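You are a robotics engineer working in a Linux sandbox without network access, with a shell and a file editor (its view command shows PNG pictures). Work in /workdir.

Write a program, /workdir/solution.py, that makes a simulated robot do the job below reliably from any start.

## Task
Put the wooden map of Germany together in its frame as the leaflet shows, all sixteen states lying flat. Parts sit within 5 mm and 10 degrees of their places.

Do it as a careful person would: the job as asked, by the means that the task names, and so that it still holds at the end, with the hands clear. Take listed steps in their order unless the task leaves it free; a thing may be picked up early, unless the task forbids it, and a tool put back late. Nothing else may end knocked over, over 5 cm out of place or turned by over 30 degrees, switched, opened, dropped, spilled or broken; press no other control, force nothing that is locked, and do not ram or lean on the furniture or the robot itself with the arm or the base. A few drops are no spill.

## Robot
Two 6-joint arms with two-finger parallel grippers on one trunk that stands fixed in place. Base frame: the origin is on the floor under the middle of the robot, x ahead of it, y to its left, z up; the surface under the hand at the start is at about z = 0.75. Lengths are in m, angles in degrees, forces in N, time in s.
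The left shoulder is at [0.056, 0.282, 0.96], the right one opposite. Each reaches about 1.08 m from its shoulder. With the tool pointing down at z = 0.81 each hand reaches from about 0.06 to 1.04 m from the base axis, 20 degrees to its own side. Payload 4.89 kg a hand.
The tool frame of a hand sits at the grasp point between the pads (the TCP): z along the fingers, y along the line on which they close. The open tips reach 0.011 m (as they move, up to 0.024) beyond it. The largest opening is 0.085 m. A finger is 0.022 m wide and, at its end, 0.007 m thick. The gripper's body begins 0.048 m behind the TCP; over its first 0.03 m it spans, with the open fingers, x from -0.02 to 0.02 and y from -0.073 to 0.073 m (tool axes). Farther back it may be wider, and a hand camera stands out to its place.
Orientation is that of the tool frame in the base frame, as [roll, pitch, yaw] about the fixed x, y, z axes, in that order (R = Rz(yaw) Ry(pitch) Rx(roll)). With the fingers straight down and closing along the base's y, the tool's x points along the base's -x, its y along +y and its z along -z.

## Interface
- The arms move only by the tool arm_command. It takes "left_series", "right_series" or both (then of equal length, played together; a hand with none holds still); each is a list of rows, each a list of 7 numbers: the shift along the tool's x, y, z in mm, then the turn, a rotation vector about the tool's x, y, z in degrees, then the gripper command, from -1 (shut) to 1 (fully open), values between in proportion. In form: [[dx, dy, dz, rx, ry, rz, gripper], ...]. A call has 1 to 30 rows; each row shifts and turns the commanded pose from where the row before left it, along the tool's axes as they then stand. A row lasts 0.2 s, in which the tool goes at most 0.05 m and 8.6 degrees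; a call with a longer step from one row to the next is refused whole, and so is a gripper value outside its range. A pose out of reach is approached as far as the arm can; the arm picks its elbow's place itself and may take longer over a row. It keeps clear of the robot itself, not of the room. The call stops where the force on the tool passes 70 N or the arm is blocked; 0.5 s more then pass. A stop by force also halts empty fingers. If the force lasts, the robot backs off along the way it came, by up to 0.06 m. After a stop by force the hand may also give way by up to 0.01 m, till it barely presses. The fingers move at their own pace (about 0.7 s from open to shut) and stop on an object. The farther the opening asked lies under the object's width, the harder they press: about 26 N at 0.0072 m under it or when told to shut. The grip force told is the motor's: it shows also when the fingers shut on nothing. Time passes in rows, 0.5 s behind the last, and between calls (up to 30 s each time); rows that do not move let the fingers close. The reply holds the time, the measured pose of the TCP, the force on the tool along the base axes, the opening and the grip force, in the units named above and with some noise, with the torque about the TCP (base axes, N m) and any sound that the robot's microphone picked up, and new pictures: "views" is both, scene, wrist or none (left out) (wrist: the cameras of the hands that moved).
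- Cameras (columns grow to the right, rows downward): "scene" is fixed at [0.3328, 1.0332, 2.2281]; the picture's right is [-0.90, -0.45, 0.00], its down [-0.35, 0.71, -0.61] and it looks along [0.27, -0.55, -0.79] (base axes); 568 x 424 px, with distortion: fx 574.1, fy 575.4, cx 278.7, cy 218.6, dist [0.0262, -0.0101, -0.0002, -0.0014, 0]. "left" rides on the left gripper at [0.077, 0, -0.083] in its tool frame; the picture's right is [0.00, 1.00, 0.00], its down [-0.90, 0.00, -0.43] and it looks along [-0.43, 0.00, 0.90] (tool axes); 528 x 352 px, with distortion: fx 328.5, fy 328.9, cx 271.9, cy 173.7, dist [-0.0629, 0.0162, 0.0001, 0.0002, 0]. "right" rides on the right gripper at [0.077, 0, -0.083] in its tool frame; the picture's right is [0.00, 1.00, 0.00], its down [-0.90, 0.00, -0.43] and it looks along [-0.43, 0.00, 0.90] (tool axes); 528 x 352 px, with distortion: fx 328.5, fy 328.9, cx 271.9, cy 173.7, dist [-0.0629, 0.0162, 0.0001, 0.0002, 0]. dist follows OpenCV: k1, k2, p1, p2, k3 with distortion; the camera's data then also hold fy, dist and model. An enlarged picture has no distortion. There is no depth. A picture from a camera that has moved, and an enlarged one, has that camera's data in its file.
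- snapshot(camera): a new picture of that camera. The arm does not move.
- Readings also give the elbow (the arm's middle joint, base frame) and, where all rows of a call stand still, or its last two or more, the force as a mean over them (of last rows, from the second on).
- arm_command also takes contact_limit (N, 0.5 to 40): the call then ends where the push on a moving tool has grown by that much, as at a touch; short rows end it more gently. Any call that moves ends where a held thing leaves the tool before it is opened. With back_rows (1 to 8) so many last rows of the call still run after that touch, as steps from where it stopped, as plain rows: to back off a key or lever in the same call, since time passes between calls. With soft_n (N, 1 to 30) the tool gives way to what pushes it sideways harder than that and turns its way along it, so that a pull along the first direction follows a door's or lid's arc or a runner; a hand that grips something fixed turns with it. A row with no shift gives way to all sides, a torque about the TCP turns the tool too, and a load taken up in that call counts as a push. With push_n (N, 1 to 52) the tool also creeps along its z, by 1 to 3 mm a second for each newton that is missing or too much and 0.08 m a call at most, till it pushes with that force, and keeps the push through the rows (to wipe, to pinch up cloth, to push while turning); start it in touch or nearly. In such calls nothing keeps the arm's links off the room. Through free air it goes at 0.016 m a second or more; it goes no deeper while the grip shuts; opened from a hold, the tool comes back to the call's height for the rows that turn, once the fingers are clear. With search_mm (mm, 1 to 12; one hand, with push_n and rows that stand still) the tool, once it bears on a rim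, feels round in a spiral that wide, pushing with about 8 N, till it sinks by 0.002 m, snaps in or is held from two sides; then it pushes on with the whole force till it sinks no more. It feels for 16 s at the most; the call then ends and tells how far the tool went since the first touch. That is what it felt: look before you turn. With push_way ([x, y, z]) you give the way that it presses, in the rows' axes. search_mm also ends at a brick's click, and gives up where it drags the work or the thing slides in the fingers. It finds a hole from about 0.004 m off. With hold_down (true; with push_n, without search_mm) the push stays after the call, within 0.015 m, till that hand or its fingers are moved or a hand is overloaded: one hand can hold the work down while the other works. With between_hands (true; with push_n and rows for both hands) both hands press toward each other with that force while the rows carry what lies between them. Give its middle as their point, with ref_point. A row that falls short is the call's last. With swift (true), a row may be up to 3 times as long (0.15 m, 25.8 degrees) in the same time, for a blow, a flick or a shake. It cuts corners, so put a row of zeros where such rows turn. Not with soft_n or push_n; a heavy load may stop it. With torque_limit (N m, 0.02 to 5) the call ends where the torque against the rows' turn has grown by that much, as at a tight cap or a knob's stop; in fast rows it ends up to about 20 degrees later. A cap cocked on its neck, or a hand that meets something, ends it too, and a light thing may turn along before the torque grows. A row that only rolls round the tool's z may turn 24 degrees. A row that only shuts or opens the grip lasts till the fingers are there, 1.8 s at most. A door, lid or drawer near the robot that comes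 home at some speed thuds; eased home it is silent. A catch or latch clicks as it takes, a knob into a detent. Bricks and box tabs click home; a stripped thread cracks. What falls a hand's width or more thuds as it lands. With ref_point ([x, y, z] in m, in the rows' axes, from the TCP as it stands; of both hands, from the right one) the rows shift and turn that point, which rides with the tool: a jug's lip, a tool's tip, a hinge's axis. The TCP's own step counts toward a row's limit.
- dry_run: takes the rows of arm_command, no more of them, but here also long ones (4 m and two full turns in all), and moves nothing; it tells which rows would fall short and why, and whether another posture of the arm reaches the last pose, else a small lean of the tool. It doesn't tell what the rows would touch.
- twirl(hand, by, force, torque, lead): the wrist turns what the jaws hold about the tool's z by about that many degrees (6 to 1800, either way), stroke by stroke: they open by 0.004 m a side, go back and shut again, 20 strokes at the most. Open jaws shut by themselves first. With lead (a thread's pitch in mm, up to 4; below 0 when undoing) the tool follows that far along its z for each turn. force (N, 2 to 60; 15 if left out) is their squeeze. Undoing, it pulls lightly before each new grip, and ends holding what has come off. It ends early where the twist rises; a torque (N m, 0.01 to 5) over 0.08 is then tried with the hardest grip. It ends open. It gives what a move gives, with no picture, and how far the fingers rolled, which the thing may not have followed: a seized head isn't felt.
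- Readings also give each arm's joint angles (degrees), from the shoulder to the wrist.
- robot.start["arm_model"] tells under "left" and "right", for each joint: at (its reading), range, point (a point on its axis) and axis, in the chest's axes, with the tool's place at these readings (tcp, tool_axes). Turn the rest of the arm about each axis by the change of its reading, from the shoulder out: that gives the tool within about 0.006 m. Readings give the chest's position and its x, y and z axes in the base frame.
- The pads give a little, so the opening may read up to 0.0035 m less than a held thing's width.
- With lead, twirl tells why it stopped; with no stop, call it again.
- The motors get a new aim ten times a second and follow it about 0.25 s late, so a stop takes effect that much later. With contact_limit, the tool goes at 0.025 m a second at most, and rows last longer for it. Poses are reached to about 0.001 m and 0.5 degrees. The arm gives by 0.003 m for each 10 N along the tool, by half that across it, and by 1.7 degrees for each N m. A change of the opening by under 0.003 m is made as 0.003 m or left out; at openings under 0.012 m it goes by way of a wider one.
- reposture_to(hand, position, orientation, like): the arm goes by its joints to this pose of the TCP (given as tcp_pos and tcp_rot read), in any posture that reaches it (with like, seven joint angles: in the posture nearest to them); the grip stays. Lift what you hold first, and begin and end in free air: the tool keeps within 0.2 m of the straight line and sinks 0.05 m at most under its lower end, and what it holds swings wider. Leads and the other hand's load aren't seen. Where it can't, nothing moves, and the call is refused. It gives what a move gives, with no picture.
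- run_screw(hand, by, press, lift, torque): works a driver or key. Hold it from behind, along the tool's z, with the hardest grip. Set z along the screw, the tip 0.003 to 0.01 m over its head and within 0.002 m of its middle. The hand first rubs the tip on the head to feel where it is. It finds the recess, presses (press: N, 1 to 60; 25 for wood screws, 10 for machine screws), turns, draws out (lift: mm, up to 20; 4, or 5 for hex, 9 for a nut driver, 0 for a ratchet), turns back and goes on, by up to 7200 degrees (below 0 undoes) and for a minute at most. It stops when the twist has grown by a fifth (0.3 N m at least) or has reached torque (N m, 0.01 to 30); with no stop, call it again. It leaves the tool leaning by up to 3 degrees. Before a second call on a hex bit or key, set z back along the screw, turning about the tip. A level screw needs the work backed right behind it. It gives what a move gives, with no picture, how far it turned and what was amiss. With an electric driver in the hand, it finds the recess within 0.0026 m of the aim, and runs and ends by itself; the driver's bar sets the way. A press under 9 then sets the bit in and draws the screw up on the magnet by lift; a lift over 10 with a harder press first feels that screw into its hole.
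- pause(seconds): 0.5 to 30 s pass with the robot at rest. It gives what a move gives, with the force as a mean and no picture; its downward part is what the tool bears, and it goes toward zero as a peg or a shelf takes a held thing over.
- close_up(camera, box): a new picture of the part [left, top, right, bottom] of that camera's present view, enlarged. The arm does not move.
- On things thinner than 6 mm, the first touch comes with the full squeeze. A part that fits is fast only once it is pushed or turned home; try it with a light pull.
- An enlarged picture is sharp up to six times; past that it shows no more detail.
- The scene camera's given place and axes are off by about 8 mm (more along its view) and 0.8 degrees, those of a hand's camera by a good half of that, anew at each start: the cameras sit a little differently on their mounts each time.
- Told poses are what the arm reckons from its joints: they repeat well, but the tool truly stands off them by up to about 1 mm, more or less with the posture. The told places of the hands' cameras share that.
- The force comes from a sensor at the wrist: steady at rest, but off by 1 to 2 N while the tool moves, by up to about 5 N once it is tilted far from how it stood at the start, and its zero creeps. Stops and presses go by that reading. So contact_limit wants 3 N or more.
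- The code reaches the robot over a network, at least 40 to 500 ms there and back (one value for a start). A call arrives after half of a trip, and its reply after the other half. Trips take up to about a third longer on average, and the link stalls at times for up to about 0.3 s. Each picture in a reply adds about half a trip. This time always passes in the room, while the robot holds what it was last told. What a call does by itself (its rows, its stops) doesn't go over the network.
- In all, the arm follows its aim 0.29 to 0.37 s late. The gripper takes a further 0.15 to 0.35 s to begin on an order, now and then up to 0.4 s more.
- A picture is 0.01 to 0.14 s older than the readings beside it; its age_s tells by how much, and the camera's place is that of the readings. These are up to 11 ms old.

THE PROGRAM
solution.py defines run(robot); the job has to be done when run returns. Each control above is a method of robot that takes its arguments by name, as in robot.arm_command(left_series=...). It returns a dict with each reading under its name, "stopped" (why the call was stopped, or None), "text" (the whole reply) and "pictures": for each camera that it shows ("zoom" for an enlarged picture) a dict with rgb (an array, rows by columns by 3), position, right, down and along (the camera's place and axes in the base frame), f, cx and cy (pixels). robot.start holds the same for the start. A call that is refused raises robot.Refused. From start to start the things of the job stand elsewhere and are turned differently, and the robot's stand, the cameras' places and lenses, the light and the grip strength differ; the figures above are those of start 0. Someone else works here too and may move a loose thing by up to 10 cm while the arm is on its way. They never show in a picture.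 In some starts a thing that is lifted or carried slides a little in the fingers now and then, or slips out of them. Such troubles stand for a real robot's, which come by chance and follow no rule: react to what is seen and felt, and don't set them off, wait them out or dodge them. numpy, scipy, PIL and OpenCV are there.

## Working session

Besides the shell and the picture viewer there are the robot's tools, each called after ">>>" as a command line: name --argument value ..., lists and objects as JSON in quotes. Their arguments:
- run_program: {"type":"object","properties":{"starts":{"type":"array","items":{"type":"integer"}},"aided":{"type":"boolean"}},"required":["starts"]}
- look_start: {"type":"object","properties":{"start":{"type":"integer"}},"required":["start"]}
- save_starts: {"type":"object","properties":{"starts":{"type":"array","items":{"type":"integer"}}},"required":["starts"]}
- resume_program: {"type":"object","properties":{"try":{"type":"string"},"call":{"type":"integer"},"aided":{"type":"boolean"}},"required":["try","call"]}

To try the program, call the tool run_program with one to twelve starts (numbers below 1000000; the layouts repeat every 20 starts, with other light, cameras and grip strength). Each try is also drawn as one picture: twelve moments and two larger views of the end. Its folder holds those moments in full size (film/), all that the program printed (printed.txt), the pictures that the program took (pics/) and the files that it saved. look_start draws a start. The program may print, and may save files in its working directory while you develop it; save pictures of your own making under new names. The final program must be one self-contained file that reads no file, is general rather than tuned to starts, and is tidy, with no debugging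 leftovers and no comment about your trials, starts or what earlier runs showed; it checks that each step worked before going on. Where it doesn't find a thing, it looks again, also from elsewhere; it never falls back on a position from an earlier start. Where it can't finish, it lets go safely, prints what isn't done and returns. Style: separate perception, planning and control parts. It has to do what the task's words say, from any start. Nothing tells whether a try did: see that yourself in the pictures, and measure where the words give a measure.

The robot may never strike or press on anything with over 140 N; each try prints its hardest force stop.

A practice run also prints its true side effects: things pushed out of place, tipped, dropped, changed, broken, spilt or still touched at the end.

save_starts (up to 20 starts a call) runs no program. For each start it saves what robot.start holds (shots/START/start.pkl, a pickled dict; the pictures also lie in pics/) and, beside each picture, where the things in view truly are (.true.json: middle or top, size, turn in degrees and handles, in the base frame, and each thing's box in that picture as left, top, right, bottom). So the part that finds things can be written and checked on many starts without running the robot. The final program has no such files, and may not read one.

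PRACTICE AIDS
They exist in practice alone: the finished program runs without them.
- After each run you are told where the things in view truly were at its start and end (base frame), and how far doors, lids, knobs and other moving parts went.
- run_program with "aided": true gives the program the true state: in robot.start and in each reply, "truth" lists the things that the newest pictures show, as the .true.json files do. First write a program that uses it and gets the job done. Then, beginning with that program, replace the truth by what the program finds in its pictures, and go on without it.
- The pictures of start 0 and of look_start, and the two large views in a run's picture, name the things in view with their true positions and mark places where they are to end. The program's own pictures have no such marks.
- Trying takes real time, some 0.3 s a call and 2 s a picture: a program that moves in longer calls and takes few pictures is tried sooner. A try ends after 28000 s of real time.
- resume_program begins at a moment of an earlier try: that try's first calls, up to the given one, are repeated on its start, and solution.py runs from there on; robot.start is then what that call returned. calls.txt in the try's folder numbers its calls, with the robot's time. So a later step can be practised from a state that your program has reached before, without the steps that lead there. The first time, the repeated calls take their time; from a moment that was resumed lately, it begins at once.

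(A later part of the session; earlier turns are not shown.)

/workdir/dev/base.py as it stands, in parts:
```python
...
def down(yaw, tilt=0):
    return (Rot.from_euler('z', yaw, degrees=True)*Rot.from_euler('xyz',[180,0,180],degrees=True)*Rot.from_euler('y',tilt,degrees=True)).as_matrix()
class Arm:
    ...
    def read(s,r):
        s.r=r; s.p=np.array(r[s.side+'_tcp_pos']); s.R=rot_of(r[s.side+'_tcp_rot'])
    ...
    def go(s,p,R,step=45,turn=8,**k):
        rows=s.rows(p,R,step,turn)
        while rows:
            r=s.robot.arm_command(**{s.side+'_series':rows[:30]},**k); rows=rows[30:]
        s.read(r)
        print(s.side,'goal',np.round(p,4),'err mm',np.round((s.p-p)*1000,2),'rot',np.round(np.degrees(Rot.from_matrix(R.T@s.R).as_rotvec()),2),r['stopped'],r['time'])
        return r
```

>>> run_program --starts '[3]' --aided true

```text
start 3: the program ran to its end; ended at 15 s after 13 calls; force stops 0; side effects: none; picture: runs/003_start3/film.png
truly, at the start (base frame, m): map frame middle [0.664, 0.057, 0.757], turned -90.0 degrees; bavaria piece middle [0.576, 0.303, 0.766], turned -21.0 degrees; lower saxony piece middle [0.574, -0.173, 0.766], turned -157.0 degrees; north rhine-westphalia piece middle [0.776, -0.332, 0.766], turned -88.0 degrees; baden-wuerttemberg piece middle [0.794, 0.293, 0.766], turned -159.0 degrees; brandenburg piece middle [0.571, 0.445, 0.766], turned -154.0 degrees; mecklenburg piece middle [0.554, -0.329, 0.766], turned -95.0 degrees; saxony-anhalt piece middle [0.781, -0.189, 0.766], turned -150.0 degrees; hesse piece middle [0.73, 0.56, 0.762], turned -89.0 degrees; rhineland-palatinate piece middle [0.673, 0.448, 0.766], turned -32.0 degrees; saxony piece middle [0.615, -0.337, 0.766], turned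 -99.0 degrees; thuringia piece middle [0.732, -0.248, 0.766], turned -105.0 degrees; schleswig-holstein piece middle [0.748, 0.374, 0.766], turned -113.0 degrees; saarland piece middle [0.685, 0.341, 0.766], turned -72.0 degrees; hamburg peg middle [0.693, -0.326, 0.766], turned 57.0 degrees; bremen peg middle [0.704, -0.378, 0.766], turned 64.0 degrees
truly, at the end (base frame, m): map frame middle [0.664, 0.057, 0.757], turned -90.0 degrees; bavaria piece middle [0.576, 0.303, 0.766], turned -21.0 degrees; lower saxony piece middle [0.574, -0.173, 0.766], turned -157.0 degrees; north rhine-westphalia piece middle [0.776, -0.332, 0.766], turned -88.0 degrees; baden-wuerttemberg piece middle [0.794, 0.293, 0.766], turned -159.0 degrees; brandenburg piece middle [0.571, 0.445, 0.766], turned -154.0 degrees; mecklenburg piece middle [0.554, -0.329, 0.766], turned -95.0 degrees; saxony-anhalt piece middle [0.781, -0.189, 0.766], turned -150.0 degrees; hesse piece middle [0.73, 0.56, 0.762], turned -89.0 degrees; rhineland-palatinate piece middle [0.673, 0.448, 0.766], turned -32.0 degrees; saxony piece middle [0.615, -0.337, 0.766], turned -99.0 degrees; thuringia piece middle [0.732, -0.248, 0.766], turned -105.0 degrees; schleswig-holstein piece middle [0.748, 0.374, 0.766], turned -113.0 degrees; saarland piece middle [0.685, 0.341, 0.766], turned -72.0 degrees; hamburg peg middle [0.693, -0.326, 0.766], turned 57.0 degrees; bremen peg middle [0.704, -0.378, 0.766], turned 64.0 degrees
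1.84 times; it has an f, cx and cy of its own
{'position': array([0.2203, 0.8141, 1.408 ]), 'right': array([-0.7989, -0.6015,  0.    ]), 'down': array([-0.3701,  0.4915, -0.7883]), 'along': array([ 0.4742, -0.6297, -0.6153]), 'f': 1056.7, 'cx': 537.3, 'cy': 363.4, 'age_s': 0.069, 'rgb': (421, 568, 3)}
dict_keys(['stopped', 'text', '1.84 times; it has an f, cx and cy of its own', 'truth', 'pictures'])
right goal [ 0.55 -0.4   1.  ] err mm [-0.3 -0.1  0.3] rot [-0.2 -0.1 -0. ] None 2.9
left goal [0.8  0.06 1.  ] err mm [-0.3  0.   0.4] rot [-0.11  0.1  -0.16] None 6.0
time: 6.0
left_tcp_pos: [0.7997, 0.06, 1.0004]
left_tcp_rot: [-180.0, 34.9, -179.8]
left_force: [1.0, -0.7, -0.4]
left_ft_torque: [0.09, 0.09, 0.07]
left_opening: 0.0852
left_grasp_force: 0.1
left_joint angles: [19.9, 35.6, 0.0, 78.8, 147.6, 101.3, 16.7]
left_elbow: [0.2901, 0.3292, 1.3061]
right_tcp_pos: [0.5501, -0.3999, 1.0003]
right_tcp_rot: [180.0, 0.0, 179.9]
right_force: [0.4, -0.3, 0.4]
right_ft_torque: [0.05, 0.05, 0.01]
right_opening: 0.0852
right_grasp_force: 0.1
right_joint angles: [-13.5, 0.9, 0.0, 110.5, 111.4, 90.0, -13.4]
right_elbow: [0.068, -0.4151, 1.385]
left joints allow a turn about the tool's z of: [190.0, -150.0]
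chest position: [0.0, 0.0001, 0.96]
chest axes: [[1.0, 0.0, 0.0], [0.0, 1.0, 0.0], [0.0, 0.0, 1.0]]
0.95 times; it has an f, cx and cy of its own
{'position': array([0.6886, 0.059 , 1.0238]), 'right': array([-3.1e-03,  1.0e+00, -6.0e-04]), 'down': array([0.4936, 0.002 , 0.8697]), 'along': array([ 0.8697,  0.0024, -0.4936]), 'f': 312.9, 'cx': 272.4, 'cy': 174.7, 'age_s': 0.03, 'rgb': (354, 528, 3)}
left goal [0.66 0.06 0.98] err mm [ 0.5  0.2 -0.4] rot [-0.  -0.3  0. ] None 10.3
{'position': array([0.6254, 0.0597, 1.0868]), 'right': array([7.e-04, 1.e+00, 5.e-04]), 'down': array([ 1.0e+00, -7.0e-04,  7.7e-03]), 'along': array([ 7.7e-03,  5.0e-04, -1.0e+00]), 'f': 1157.9, 'cx': 341.7, 'cy': 261.2, 'age_s': 0.024, 'rgb': (354, 528, 3)}
{'position': array([0.6254, 0.0597, 1.0868]), 'right': array([7.e-04, 1.e+00, 5.e-04]), 'down': array([ 1.0e+00, -7.0e-04,  7.7e-03]), 'along': array([ 7.7e-03,  5.0e-04, -1.0e+00]), 'f': 858.6, 'cx': 189.0, 'cy': 305.4, 'age_s': 0.033, 'rgb': (354, 528, 3)}
left goal [0.66 0.06 0.98] err mm [-0.4  0.4  0.2] rot [0.13 0.2  0.27] None 14.0
dict_keys(['stopped', 'text', 'taken', 'truth', 'pictures'])
taken
```

```bash
cd /workdir; ls -R runs/003_start3 | head -70; cat runs/003_start3/calls.txt; head -5 runs/003_start3/printed.txt; python3 -c "
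import pickle
l=pickle.load(open('runs/003_start3/log.pkl','rb'))
for t,r in l: print(t, [x['name'] for x in r['truth']] if isinstance(r['truth'],list) else r['truth'])
print(l[6][1]['truth'])
"
```

```text
runs/003_start3:
calls.txt
film
film.png
log.pkl
pics
printed.txt
solution.py

runs/003_start3/film:
00_0s.png
01_0s.png
02_6s.png
03_6s.png
04_6s.png
05_11s.png
06_11s.png
07_14s.png
08_14s.png
09_14s.png
10_15s.png
11_15s.png

runs/003_start3/pics:
000_left.json
000_left.png
000_right.json
000_right.png
000_scene.json
000_scene.png
001_zoom.json
001_zoom.png
002_zoom.json
002_zoom.png
003_zoom.json
003_zoom.png
005_left.json
005_left.png
007_zoom.json
007_zoom.png
008_zoom.json
008_zoom.png
009_left.json
009_left.png
010_zoom.json
010_zoom.png
011_zoom.json
011_zoom.png
013_zoom.json
013_zoom.png
014_left.json
014_left.png
015_scene.json
015_scene.png
1 0.2 s close_up
2 0.6 s close_up
3 1.0 s close_up
4 2.9 s arm_command
5 6.0 s arm_command
6 6.4 s close_up
7 6.9 s close_up
8 10.3 s arm_command
9 10.7 s close_up
10 11.2 s close_up
11 11.6 s close_up
12 14.0 s arm_command
13 14.4 s snapshot
1.84 times; it has an f, cx and cy of its own
{'position': array([0.2203, 0.8141, 1.408 ]), 'right': array([-0.7989, -0.6015,  0.    ]), 'down': array([-0.3701,  0.4915, -0.7883]), 'along': array([ 0.4742, -0.6297, -0.6153]), 'f': 1056.7, 'cx': 537.3, 'cy': 363.4, 'age_s': 0.069, 'rgb': (421, 568, 3)}
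dict_keys(['stopped', 'text', '1.84 times; it has an f, cx and cy of its own', 'truth', 'pictures'])
right goal [ 0.55 -0.4   1.  ] err mm [-0.3 -0.1  0.3] rot [-0.2 -0.1 -0. ] None 2.9
left goal [0.8  0.06 1.  ] err mm [-0.3  0.   0.4] rot [-0.11  0.1  -0.16] None 6.0
leaf ['map frame', 'bavaria piece', 'lower saxony piece', 'north rhine-westphalia piece', 'baden-wuerttemberg piece', 'brandenburg piece', 'mecklenburg piece', 'saxony-anhalt piece', 'hesse piece', 'rhineland-palatinate piece', 'saxony piece', 'thuringia piece', 'schleswig-holstein piece', 'saarland piece', 'hamburg peg', 'bremen peg']
leaf ['map frame', 'bavaria piece', 'lower saxony piece', 'north rhine-westphalia piece', 'baden-wuerttemberg piece', 'brandenburg piece', 'mecklenburg piece', 'saxony-anhalt piece', 'hesse piece', 'rhineland-palatinate piece', 'saxony piece', 'thuringia piece', 'schleswig-holstein piece', 'saarland piece', 'hamburg peg', 'bremen peg']
leaf ['map frame', 'bavaria piece', 'lower saxony piece', 'north rhine-westphalia piece', 'baden-wuerttemberg piece', 'brandenburg piece', 'mecklenburg piece', 'saxony-anhalt piece', 'hesse piece', 'rhineland-palatinate piece', 'saxony piece', 'thuringia piece', 'schleswig-holstein piece', 'saarland piece', 'hamburg peg', 'bremen peg']
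leafw ['map frame', 'bavaria piece', 'lower saxony piece', 'north rhine-westphalia piece', 'baden-wuerttemberg piece', 'brandenburg piece', 'mecklenburg piece', 'saxony-anhalt piece', 'hesse piece', 'rhineland-palatinate piece', 'saxony piece', 'thuringia piece', 'schleswig-holstein piece', 'saarland piece', 'hamburg peg', 'bremen peg']
leafw ['map frame', 'bavaria piece', 'lower saxony piece', 'north rhine-westphalia piece', 'baden-wuerttemberg piece', 'brandenburg piece', 'mecklenburg piece', 'saxony-anhalt piece', 'hesse piece', 'rhineland-palatinate piece', 'saxony piece', 'thuringia piece', 'schleswig-holstein piece', 'saarland piece', 'hamburg peg', 'bremen peg']
leafw ['map frame', 'bavaria piece', 'lower saxony piece', 'north rhine-westphalia piece', 'baden-wuerttemberg piece', 'brandenburg piece', 'mecklenburg piece', 'saxony-anhalt piece', 'hesse piece', 'rhineland-palatinate piece', 'saxony piece', 'thuringia piece', 'schleswig-holstein piece', 'saarland piece', 'hamburg peg', 'bremen peg']
top ['map frame', 'bavaria piece', 'lower saxony piece', 'north rhine-westphalia piece', 'baden-wuerttemberg piece', 'brandenburg piece', 'mecklenburg piece', 'saxony-anhalt piece', 'hesse piece', 'rhineland-palatinate piece', 'saxony piece', 'thuringia piece', 'schleswig-holstein piece', 'saarland piece', 'hamburg peg', 'bremen peg']
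top ['map frame', 'bavaria piece', 'lower saxony piece', 'north rhine-westphalia piece', 'baden-wuerttemberg piece', 'brandenburg piece', 'mecklenburg piece', 'saxony-anhalt piece', 'hesse piece', 'rhineland-palatinate piece', 'saxony piece', 'thuringia piece', 'schleswig-holstein piece', 'saarland piece', 'hamburg peg', 'bremen peg']
top ['map frame', 'bavaria piece', 'lower saxony piece', 'north rhine-westphalia piece', 'baden-wuerttemberg piece', 'brandenburg piece', 'mecklenburg piece', 'saxony-anhalt piece', 'hesse piece', 'rhineland-palatinate piece', 'saxony piece', 'thuringia piece', 'schleswig-holstein piece', 'saarland piece', 'hamburg peg', 'bremen peg']
top ['map frame', 'bavaria piece', 'lower saxony piece', 'north rhine-westphalia piece', 'baden-wuerttemberg piece', 'brandenburg piece', 'mecklenburg piece', 'saxony-anhalt piece', 'hesse piece', 'rhineland-palatinate piece', 'saxony piece', 'thuringia piece', 'schleswig-holstein piece', 'saarland piece', 'hamburg peg', 'bremen peg']
top ['map frame', 'bavaria piece', 'lower saxony piece', 'north rhine-westphalia piece', 'baden-wuerttemberg piece', 'brandenburg piece', 'mecklenburg piece', 'saxony-anhalt piece', 'hesse piece', 'rhineland-palatinate piece', 'saxony piece', 'thuringia piece', 'schleswig-holstein piece', 'saarland piece', 'hamburg peg', 'bremen peg']
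[{'name': 'map frame', 'centre': [0.664, 0.057, 0.757], 'size': [0.26, 0.33, 0.013], 'yaw': -90.0, 'tilt': 0, 'foot_top_z': [0.75, 0.763]}, {'name': 'bavaria piece', 'centre': [0.576, 0.303, 0.766], 'size': [0.119, 0.126, 0.024], 'yaw': -21.0, 'tilt': 0, 'foot_top_z': [0.754, 0.778]}, {'name': 'lower saxony piece', 'centre': [0.574, -0.173, 0.766], 'size': [0.119, 0.099, 0.024], 'yaw': -157.0, 'tilt': 0, 'foot_top_z': [0.754, 0.778]}, {'name': 'north rhine-westphalia piece', 'centre': [0.776, -0.332, 0.766], 'size': [0.087, 0.084, 0.024], 'yaw': -88.0, 'tilt': 0, 'foot_top_z': [0.754, 0.778]}, {'name': 'baden-wuerttemberg piece', 'centre': [0.794, 0.293, 0.766], 'size': [0.07, 0.087, 0.024], 'yaw': -159.0, 'tilt': 0, 'foot_top_z': [0.754, 0.778]}, {'name': 'brandenburg piece', 'centre': [0.571, 0.445, 0.766], 'size': [0.083, 0.083, 0.024], 'yaw': -154.0, 'tilt': 0, 'foot_top_z': [0.754, 0.778]}, {'name': 'mecklenburg piece', 'centre': [0.554, -0.329, 0.766], 'size': [0.093, 0.06, 0.024], 'yaw': -95.0, 'tilt': 0, 'foot_top_z': [0.754, 0.778]}, {'name': 'saxony-anhalt piece', 'centre': [0.781, -0.189, 0.766], 'size': [0.062, 0.08, 0.024], 'yaw': -150.0, 'tilt': 0, 'foot_top_z': [0.754, 0.778]}, {'name': 'hesse piece', 'centre': [0.73, 0.56, 0.762], 'size': [0.058, 0.086, 0.024], 'yaw': -89.0, 'tilt': 0, 'foot_top_z': [0.75, 0.774]}, {'name': 'rhineland-palatinate piece', 'centre': [0.673, 0.448, 0.766], 'size': [0.058, 0.076, 0.024], 'yaw': -32.0, 'tilt': 0, 'foot_top_z': [0.754, 0.778]}, {'name': 'saxony piece', 'centre': [0.615, -0.337, 0.766], 'size': [0.076, 0.056, 0.024], 'yaw': -99.0, 'tilt': 0, 'foot_top_z': [0.754, 0.778]}, {'name': 'thuringia piece', 'centre': [0.732, -0.248, 0.766], 'size': [0.066, 0.053, 0.024], 'yaw': -105.0, 'tilt': 0, 'foot_top_z': [0.754, 0.778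]}, {'name': 'schleswig-holstein piece', 'centre': [0.748, 0.374, 0.766], 'size': [0.059, 0.059, 0.024], 'yaw': -113.0, 'tilt': 0, 'foot_top_z': [0.754, 0.778]}, {'name': 'saarland piece', 'centre': [0.685, 0.341, 0.766], 'size': [0.024, 0.025, 0.024], 'yaw': -72.0, 'tilt': 0, 'foot_top_z': [0.754, 0.778]}, {'name': 'hamburg peg', 'centre': [0.693, -0.326, 0.766], 'size': [0.018, 0.018, 0.024], 'yaw': 57.0, 'tilt': 0, 'foot_top_z': [0.754, 0.778]}, {'name': 'bremen peg', 'centre': [0.704, -0.378, 0.766], 'size': [0.018, 0.018, 0.024], 'yaw': 64.0, 'tilt': 0, 'foot_top_z': [0.754, 0.778]}]
```

```bash
cd /workdir; cat > mm.py <<'E'
import sys,cv2,numpy as np
# usage: mm.py out cols scale files...
out=sys.argv[1]; cols=int(sys.argv[2]); sc=float(sys.argv[3])
ims=[cv2.imread(f) for f in sys.argv[4:]]
ims=[cv2.resize(i,None,fx=sc,fy=sc,interpolation=cv2.INTER_CUBIC if sc>1 else cv2.INTER_AREA) for i in ims]
h=max(i.shape[0] for i in ims); w=max(i.shape[1] for i in ims)
for i,f in zip(ims,sys.argv[4:]): cv2.putText(i,f.split('/')[-1][:-4],(3,14),0,0.5,(0,255,255),1)
ims=[np.pad(i,((0,h-i.shape[0]),(0,w-i.shape[1]),(0,0))) for i in ims]
while len(ims)%cols: ims.append(np.zeros_like(ims[0]))
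cv2.imwrite(out,np.vstack([np.hstack(ims[i:i+cols]) for i in range(0,len(ims),cols)]))
E
P=runs/003_start3/pics; python3 mm.py v/a.png 3 1 $P/001_zoom.png $P/002_zoom.png $P/003_zoom.png $P/005_left.png $P/007_zoom.png $P/008_zoom.png $P/009_left.png $P/010_zoom.png $P/011_zoom.png $P/013_zoom.png $P/014_left.png $P/015_scene.png
```

```text
(no output)
```

View /workdir/v/a.png

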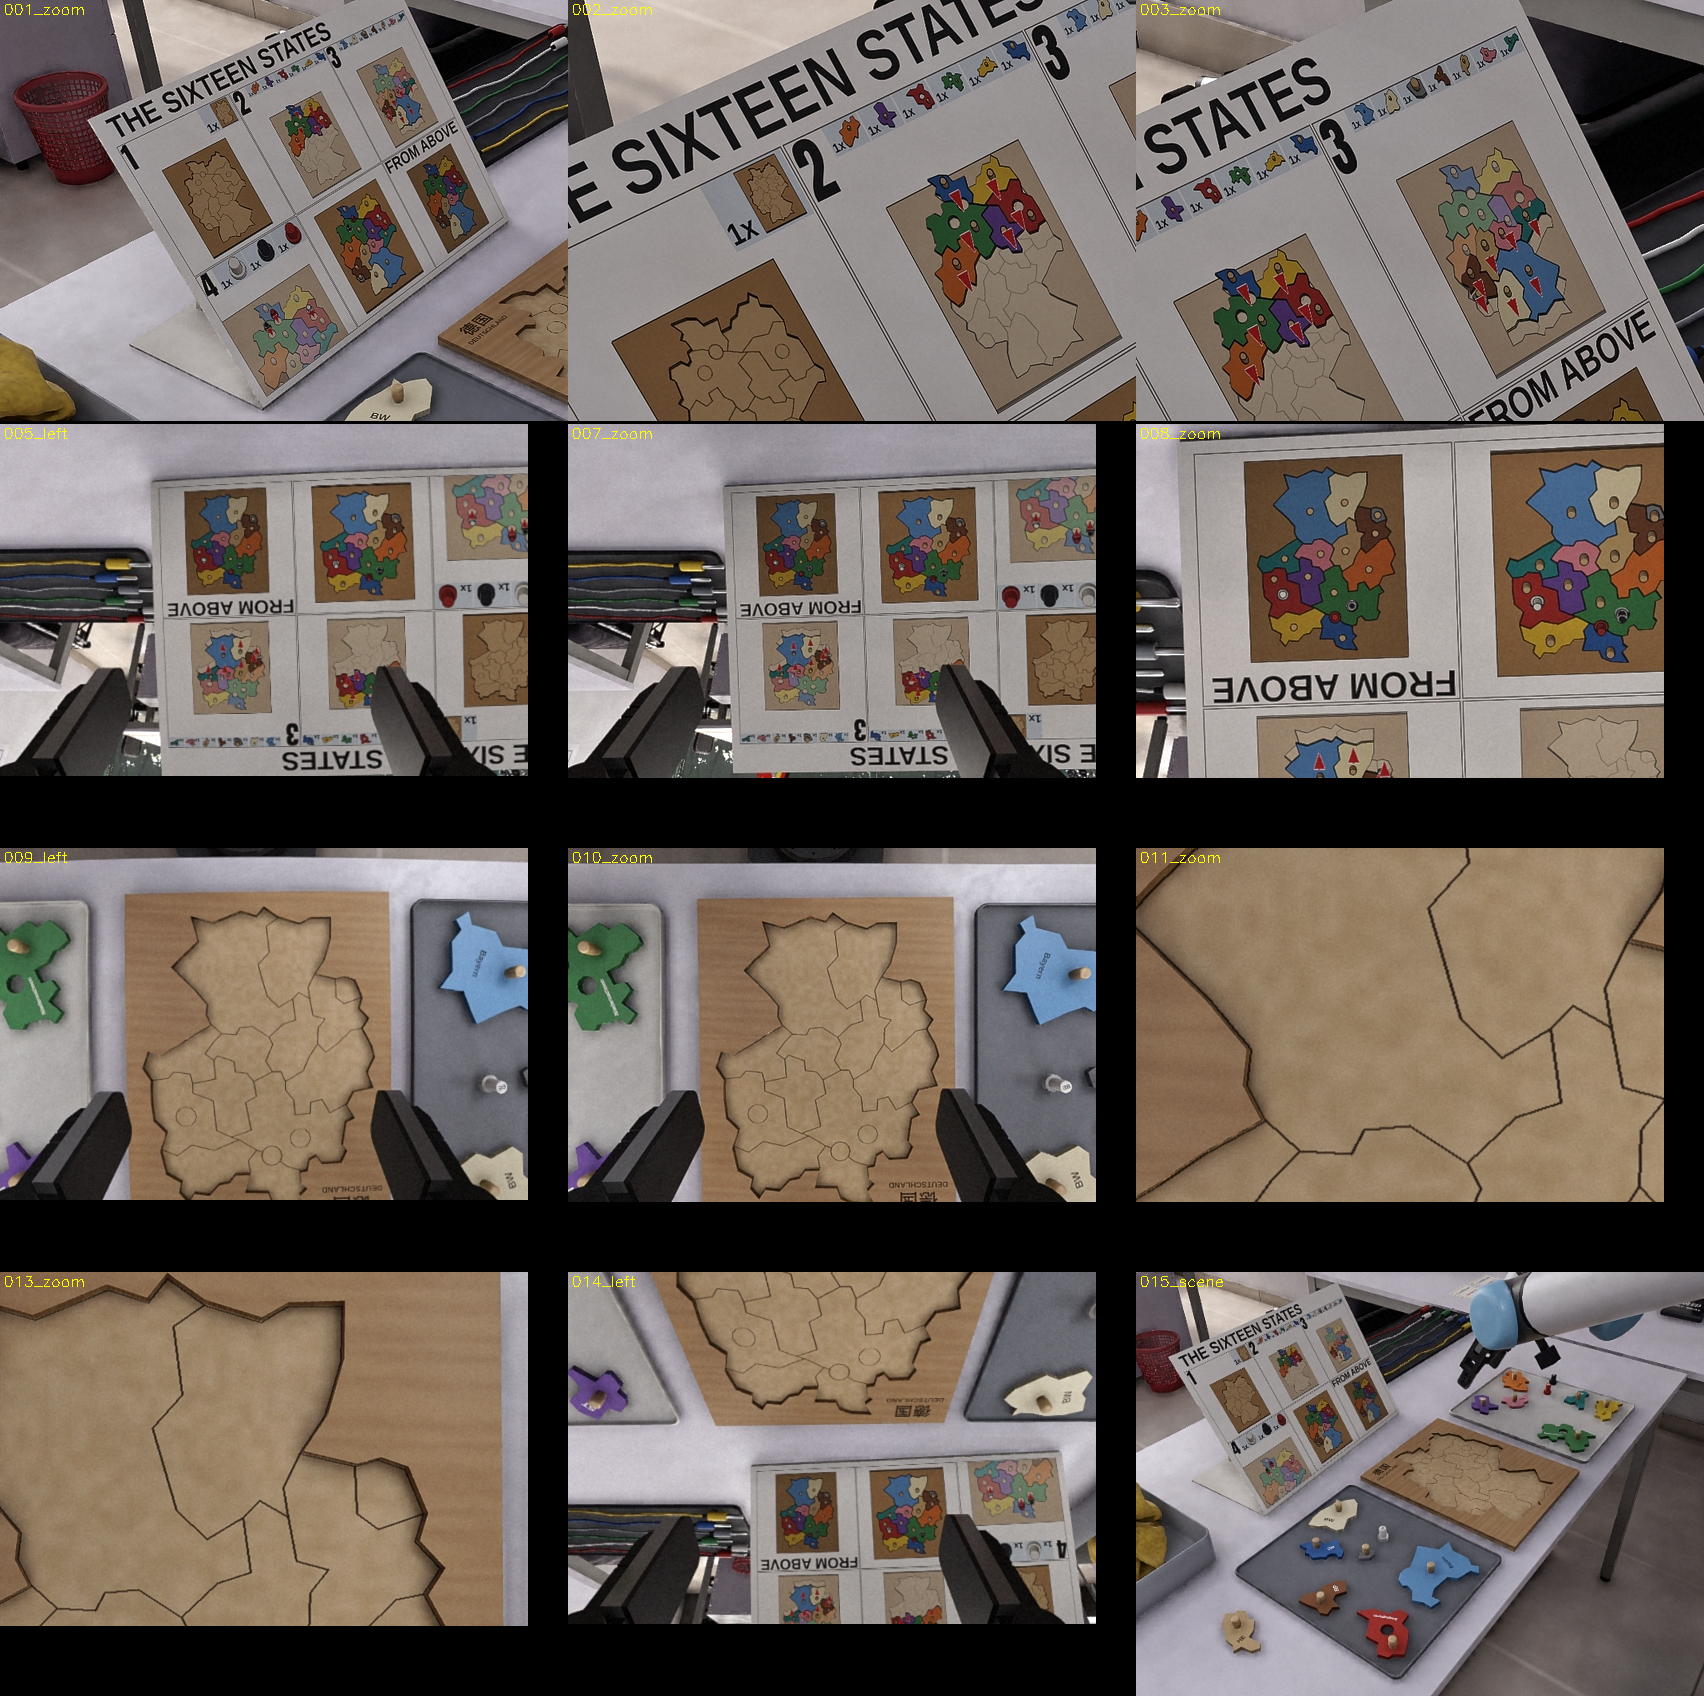

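```bash
cd /workdir; cat dev/base.py > solution.py; cat >> solution.py <<'E'
CAM=np.array([0.077,0,-0.083])
def run(robot):
    L=Arm(robot,'left'); R=Arm(robot,'right')
    log=[]
    truth={t['name']:t for t in robot.start['truth']}
    def zoom(tag,arm,box):
        r=robot.close_up(camera=arm.side,box=[int(b) for b in box]); log.append((tag,arm.side,r['pictures']['zoom'],arm.p.copy(),arm.R.copy()))
    def camat(arm,c,yaw,tilt):
        Rm=down(yaw,tilt); arm.go(np.array(c)-Rm@CAM,Rm); arm.read(robot.pause(seconds=0.5))
    R.go([0.5,-0.5,1.0],down(0))
    fx,fy,_=truth['map frame']['centre']
    for k,(c,yaw) in enumerate([([fx-0.06,fy+0.05,1.06],0),([fx+0.11,fy-0.05,1.06],0)]):
        camat(L,c,yaw,25.4)
        zoom(f'frame{k}',L,[0,0,528,352])
        u0=272+(fy-0.135-c[1])*328/0.3; v0=174+(fx-0.17-c[0])*328/0.3
        for j in range(6):
            for i in range(3):
                u=u0+i*100-4; v=v0+j*64-4
                if v<-20 or v>290: continue
                v=max(v,0)
                zoom(f'frame{k}',L,[u,v,u+108,min(352,v+72)])
    truth['berlin peg']={'centre':[0.685,0.29,0.766],'size':[0.04,0.04,0.024]}
    for arm in (L,R):
        for n,t in truth.items():
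            if n=='map frame' or (t['centre'][1]>0)!=(arm is L): continue
            x,y,_=t['centre']; s=np.hypot(*t['size'][:2])*0.9+0.01
            camat(arm,[x,y,1.0],0,25.4)
            h=max(30,s/2*328/0.24); 
            zoom(n,arm,[272-h*1.5,174-h,272+h*1.5,174+h])
            if h>50:
                g=h*0.55
                for du in(-1,1):
                    for dv in(-1,1):
                        zoom(n,arm,[272+du*g*0.6-g*1.5,174+dv*g*0.85-g,272+du*g*0.6+g*1.5,174+dv*g*0.85+g])
            if 'peg' in n or n[:4] in('saar','thur','bran'):
                Rm=down(0,-40); d=np.array([np.sin(np.radians(65.4)),0,-np.cos(np.radians(65.4))])
                camat(arm,np.array([x,y,0.766])-d*0.25,0,-40)
                zoom(n+' side',arm,[272-60,174-40,272+60,174+40])
        arm.go([0.5,0.5 if arm is L else -0.5,1.0],down(0))
    pickle.dump(log,open('log.pkl','wb'))
E
```

```text
(no output)
```

>>> run_program --starts '[3]' --aided true

```text
start 3: the program ran to its end; ended at 144 s after 147 calls; force stops 0; side effects: none; picture: runs/004_start3/film.png
truly, at the start (base frame, m): map frame middle [0.664, 0.057, 0.757], turned -90.0 degrees; bavaria piece middle [0.576, 0.303, 0.766], turned -21.0 degrees; lower saxony piece middle [0.574, -0.173, 0.766], turned -157.0 degrees; north rhine-westphalia piece middle [0.776, -0.332, 0.766], turned -88.0 degrees; baden-wuerttemberg piece middle [0.794, 0.293, 0.766], turned -159.0 degrees; brandenburg piece middle [0.571, 0.445, 0.766], turned -154.0 degrees; mecklenburg piece middle [0.554, -0.329, 0.766], turned -95.0 degrees; saxony-anhalt piece middle [0.781, -0.189, 0.766], turned -150.0 degrees; hesse piece middle [0.73, 0.56, 0.762], turned -89.0 degrees; rhineland-palatinate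 piece middle [0.673, 0.448, 0.766], turned -32.0 degrees; saxony piece middle [0.615, -0.337, 0.766], turned -99.0 degrees; thuringia piece middle [0.732, -0.248, 0.766], turned -105.0 degrees; schleswig-holstein piece middle [0.748, 0.374, 0.766], turned -113.0 degrees; saarland piece middle [0.685, 0.341, 0.766], turned -72.0 degrees; hamburg peg middle [0.693, -0.326, 0.766], turned 57.0 degrees; bremen peg middle [0.704, -0.378, 0.766], turned 64.0 degrees
truly, at the end (base frame, m): map frame middle [0.664, 0.057, 0.757], turned -90.0 degrees; bavaria piece middle [0.576, 0.303, 0.766], turned -21.0 degrees; lower saxony piece middle [0.574, -0.173, 0.766], turned -157.0 degrees; north rhine-westphalia piece middle [0.776, -0.332, 0.766], turned -88.0 degrees; baden-wuerttemberg piece middle [0.794, 0.293, 0.766], turned -159.0 degrees; brandenburg piece middle [0.571, 0.445, 0.766], turned -154.0 degrees; mecklenburg piece middle [0.554, -0.329, 0.766], turned -95.0 degrees; saxony-anhalt piece middle [0.781, -0.189, 0.766], turned -150.0 degrees; hesse piece middle [0.73, 0.56, 0.762], turned -89.0 degrees; rhineland-palatinate piece middle [0.673, 0.448, 0.766], turned -32.0 degrees; saxony piece middle [0.615, -0.337, 0.766], turned -99.0 degrees; thuringia piece middle [0.732, -0.248, 0.766], turned -105.0 degrees; schleswig-holstein piece middle [0.748, 0.374, 0.766], turned -113.0 degrees; saarland piece middle [0.685, 0.341, 0.766], turned -72.0 degrees; hamburg peg middle [0.693, -0.326, 0.766], turned 57.0 degrees; bremen peg middle [0.704, -0.378, 0.766], turned 64.0 degrees
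right goal [ 0.5 -0.5  1. ] err mm [ 0.   0.3 -0.4] rot [-0.2 -0.2 -0. ] None 2.0
left goal [0.638 0.107 0.952] err mm [-0.56  0.7   1.1 ] rot [-0.09 -0.    0.18] None 4.5
left goal [0.808 0.007 0.952] err mm [-57.56  34.1   -1.4 ] rot [ 0.13 -0.2  -0.27] None 13.9
left goal [0.61  0.303 0.892] err mm [ 1.64 -0.6  -0.3 ] rot [0.01 0.   0.18] None 24.0
left goal [0.828 0.293 0.892] err mm [-1.06 -1.    0.5 ] rot [0.01 0.   0.18] None 29.3
left goal [0.605 0.445 0.892] err mm [ 0.14 -0.5   0.1 ] rot [-0.1  0.1  0. ] None 35.8
left goal [0.456 0.445 0.856] err mm [10.67 -0.1   2.02] rot [-0.28  4.8  -0.23] None 42.1
left goal [0.764 0.56  0.892] err mm [-1.56  0.2   0.8 ] rot [ 0.16 -0.2   0.09] None 47.1
left goal [0.707 0.448 0.892] err mm [ 1.74  0.8  -0.7 ] rot [-0.16  0.2  -0.09] None 52.9
left goal [0.782 0.374 0.892] err mm [-0.76 -0.9  -0.4 ] rot [ 0.06 -0.1   0.09] None 58.0
left goal [0.719 0.341 0.892] err mm [-0.26 -1.2   1.1 ] rot [-0.26  0.2  -0.09] None 63.6
left goal [0.57  0.341 0.856] err mm [-0.93  0.2   0.02] rot [ 0.24 -0.1  -0.08] None 68.0
left goal [0.719 0.29  0.892] err mm [ 0.04 -0.1   0.  ] rot [-0.24  0.1   0.09] None 72.7
left goal [0.57  0.29  0.856] err mm [-0.83 -0.4   0.22] rot [-0.  0. -0.] None 77.2
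left goal [0.5 0.5 1. ] err mm [-1.  -0.1 -0.2] rot [ 0.2 -0.3  0. ] None 81.2
right goal [ 0.608 -0.173  0.892] err mm [ 0.34 -1.4  -1.  ] rot [ 0.29 -0.   -0.18] None 84.7
right goal [ 0.81  -0.332  0.892] err mm [-0.86  0.8  -0.5 ] rot [-0.19  0.2   0.18] None 91.0
right goal [ 0.588 -0.329  0.892] err mm [-0.46 -0.2   0.1 ] rot [-0.19  0.1   0.18] None 96.5
right goal [ 0.815 -0.189  0.892] err mm [-1.36  0.7   1.8 ] rot [ 0.34 -0.2  -0.09] None 103.1
right goal [ 0.649 -0.337  0.892] err mm [ 1.54  0.7  -1.2 ] rot [ 0.13 -0.1  -0.27] None 109.3
right goal [ 0.766 -0.248  0.892] err mm [-0.16 -1.4  -0.8 ] rot [-0.3  0.2  0. ] None 115.3
right goal [ 0.617 -0.248  0.856] err mm [ 1.17  1.   -0.38] rot [0.26 0.   0.08] None 122.3
right goal [ 0.727 -0.326  0.892] err mm [-0.56  1.1   0.7 ] rot [-0.1 -0.2 -0. ] None 126.8
right goal [ 0.578 -0.326  0.856] err mm [-0.53 -0.1   0.22] rot [-0.   0.1 -0. ] None 131.6
right goal [ 0.738 -0.378  0.892] err mm [-0.16  0.1   0.3 ] rot [ 0.  -0.3 -0. ] None 136.0
right goal [ 0.589 -0.378  0.856] err mm [-0.23 -0.4   1.42] rot [-0.1  0.3  0. ] None 140.4
right goal [ 0.5 -0.5  1. ] err mm [-0.7  0.1  0.3] rot [ 0.1 -0.2 -0.2] None 144.2
```

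```bash
cd /workdir; cat > sv.py <<'E'
import pickle,cv2,numpy as np
l=pickle.load(open('runs/004_start3/log.pkl','rb'))
def mont(ims,cols):
    while len(ims)%cols: ims.append(np.zeros_like(ims[0]))
    return np.vstack([np.hstack(ims[i:i+cols]) for i in range(0,len(ims),cols)])[:,:,::-1]
seen=set();a=[];b=[]
for t,s,p,_,_ in l:
    if t in seen: continue
    seen.add(t)
    if t.startswith('frame'): continue
    (b if 'side' in t else a).append(p['rgb'])
cv2.imwrite('v/a.png',mont(a,4)); cv2.imwrite('v/b.png',mont(b,3))
E
python3 sv.py
```

```text
(no output)
```

View /workdir/v/a.png

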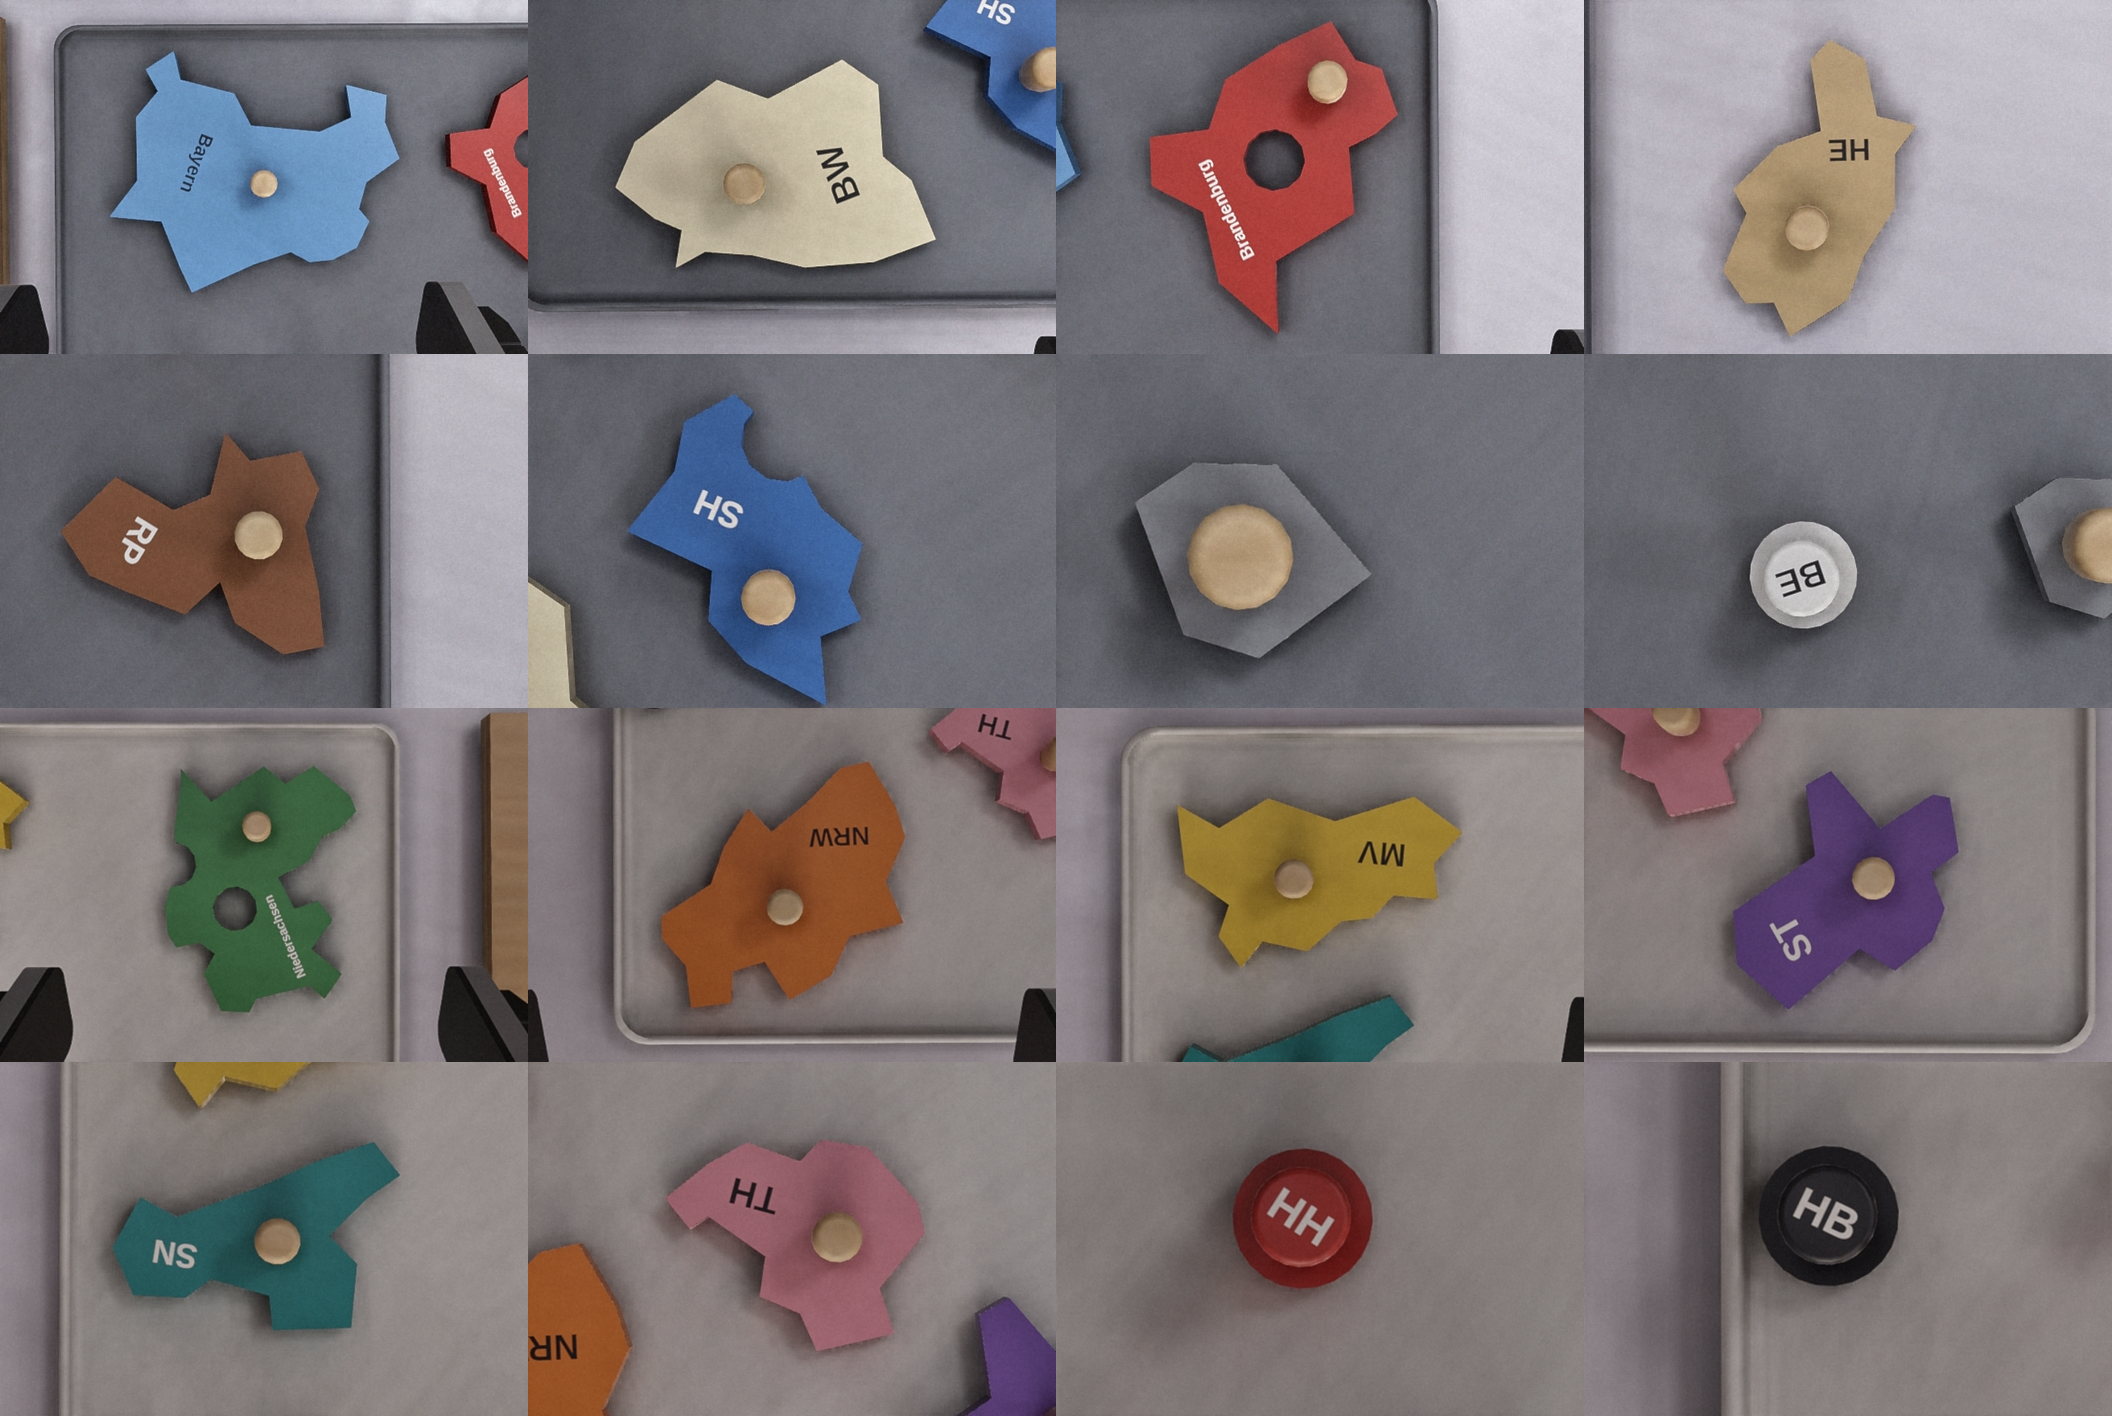

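View /workdir/v/b.png

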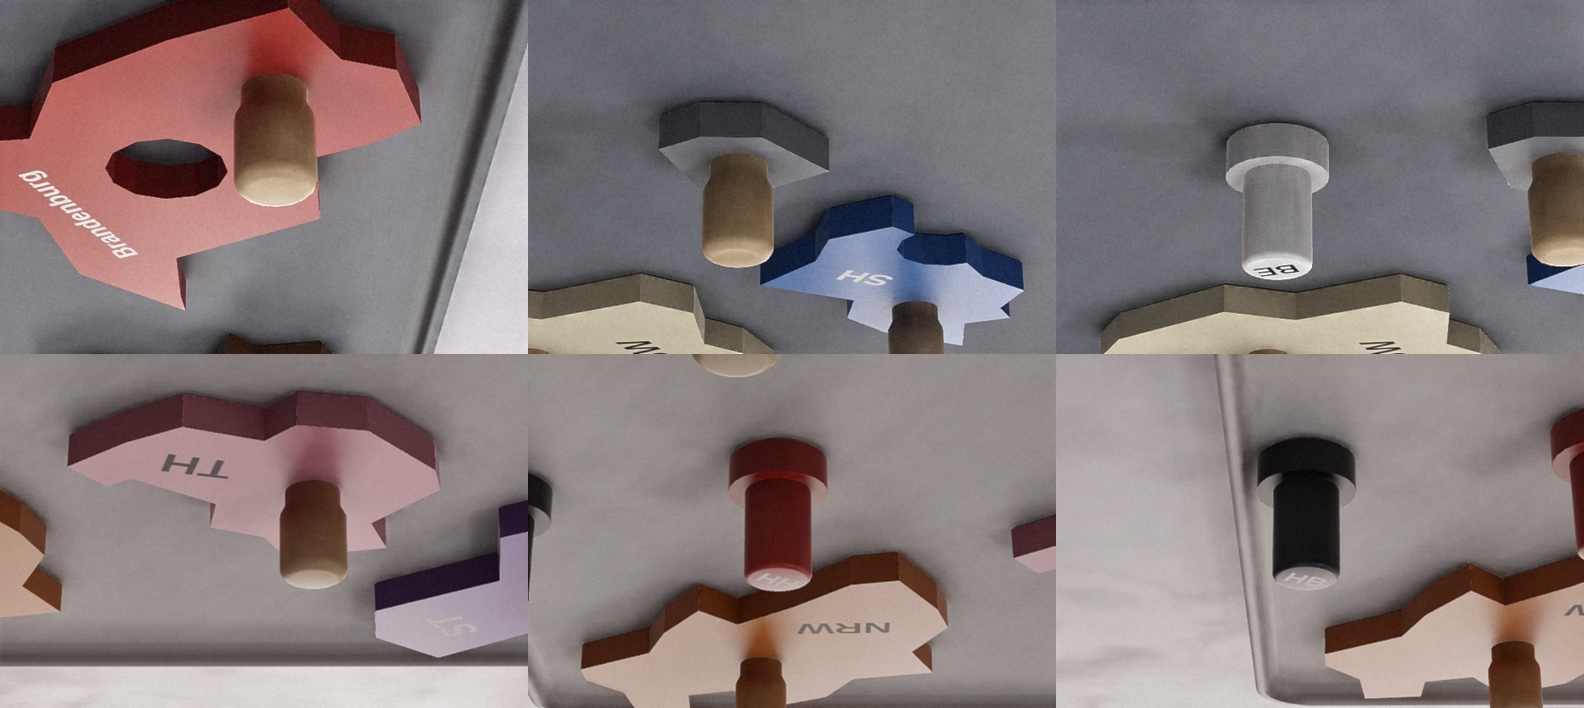

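```bash
cd /workdir; cat > st.py <<'E'
import pickle,cv2,numpy as np
l=pickle.load(open('runs/004_start3/log.pkl','rb'))
def stitch(ps,F,half):
    W=int(2*half[0]*F);H=int(2*half[1]*F)
    out=np.zeros((H,W,3),np.float32);wt=np.zeros((H,W),np.float32)
    R0=np.array([ps[0][k] for k in('right','down','along')])
    K0=np.array([[F,0,W/2],[0,F,H/2],[0,0,1]])
    for p in ps:
        K=np.array([[p['f'],0,p['cx']],[0,p['f'],p['cy']],[0,0,1]])
        Hm=K@np.linalg.inv(K0)
        im=cv2.warpPerspective(p['rgb'].astype(np.float32),Hm,(W,H),flags=cv2.INTER_CUBIC|cv2.WARP_INVERSE_MAP)
        m=np.zeros(p['rgb'].shape[:2],np.uint8);m[2:-2,2:-2]=1
        m=cv2.distanceTransform(m,cv2.DIST_L2,3).clip(0,15)*(p['f']/300)**8
        w=cv2.warpPerspective(m.astype(np.float32),Hm,(W,H),flags=cv2.INTER_LINEAR|cv2.WARP_INVERSE_MAP)
        out+=im*w[...,None];wt+=w
    return (out/np.maximum(wt,1e-6)[...,None]).clip(0,255).astype(np.uint8),K0,R0,ps[0]['position']
if __name__=='__main__':
  for t in('frame0','frame1'):
    ps=[p for tt,s,p,_,_ in l if tt==t]
    for p in ps[:5]+ps[-1:]: print(p['position'],p['right'],p['along'],p['f'],p['cx'],p['cy'])
    im,K,R,c=stitch(ps,1600,(0.8,0.55))
    cv2.imwrite(f'v/{t}.png',im[:,:,::-1]); pickle.dump((im,K,R,c),open(f'dev/{t}.pkl','wb'))
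E
python3 st.py; python3 mm.py v/a.png 2 0.4 v/frame0.png v/frame1.png
```

```text
[0.6031 0.1072 1.0604] [3.2e-03 1.0e+00 2.0e-04] [ 1.4e-03  2.0e-04 -1.0e+00] 312.9 272.4 174.7
[0.6031 0.1072 1.0604] [3.1e-03 1.0e+00 2.0e-04] [ 1.4e-03  2.0e-04 -1.0e+00] 1521.4 989.2 597.4
[0.6031 0.1072 1.0604] [3.2e-03 1.0e+00 2.0e-04] [ 1.4e-03  2.0e-04 -1.0e+00] 1577.2 521.9 607.2
[0.6031 0.1072 1.0604] [3.1e-03 1.0e+00 2.0e-04] [ 1.4e-03  2.0e-04 -1.0e+00] 1579.0 34.2 607.5
[0.6031 0.1072 1.0604] [3.2e-03 1.0e+00 2.0e-04] [ 1.4e-03  2.0e-04 -1.0e+00] 1537.9 993.8 295.7
[0.6031 0.1072 1.0604] [3.2e-03 1.0e+00 2.0e-04] [ 1.4e-03  2.0e-04 -1.0e+00] 1571.6 34.8 -322.5
[0.7156 0.0403 1.0578] [-5.e-03  1.e+00  3.e-04] [ 6.e-03  4.e-04 -1.e+00] 312.9 272.4 174.7
[0.7156 0.0403 1.0578] [-5.e-03  1.e+00  3.e-04] [ 6.e-03  3.e-04 -1.e+00] 1547.9 470.8 835.7
[0.7157 0.0402 1.0578] [-5.e-03  1.e+00  3.e-04] [ 6.e-03  3.e-04 -1.e+00] 1542.5 -10.3 834.0
[0.7156 0.0402 1.0578] [-5.e-03  1.e+00  3.e-04] [ 6.e-03  3.e-04 -1.e+00] 1500.8 -475.5 823.9
[0.7156 0.0402 1.0578] [-5.e-03  1.e+00  3.e-04] [ 6.e-03  3.e-04 -1.e+00] 1582.8 473.6 579.1
[0.7156 0.0402 1.0578] [-5.e-03  1.e+00  3.e-04] [ 6.e-03  3.e-04 -1.e+00] 1531.9 -483.7 -39.4
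```

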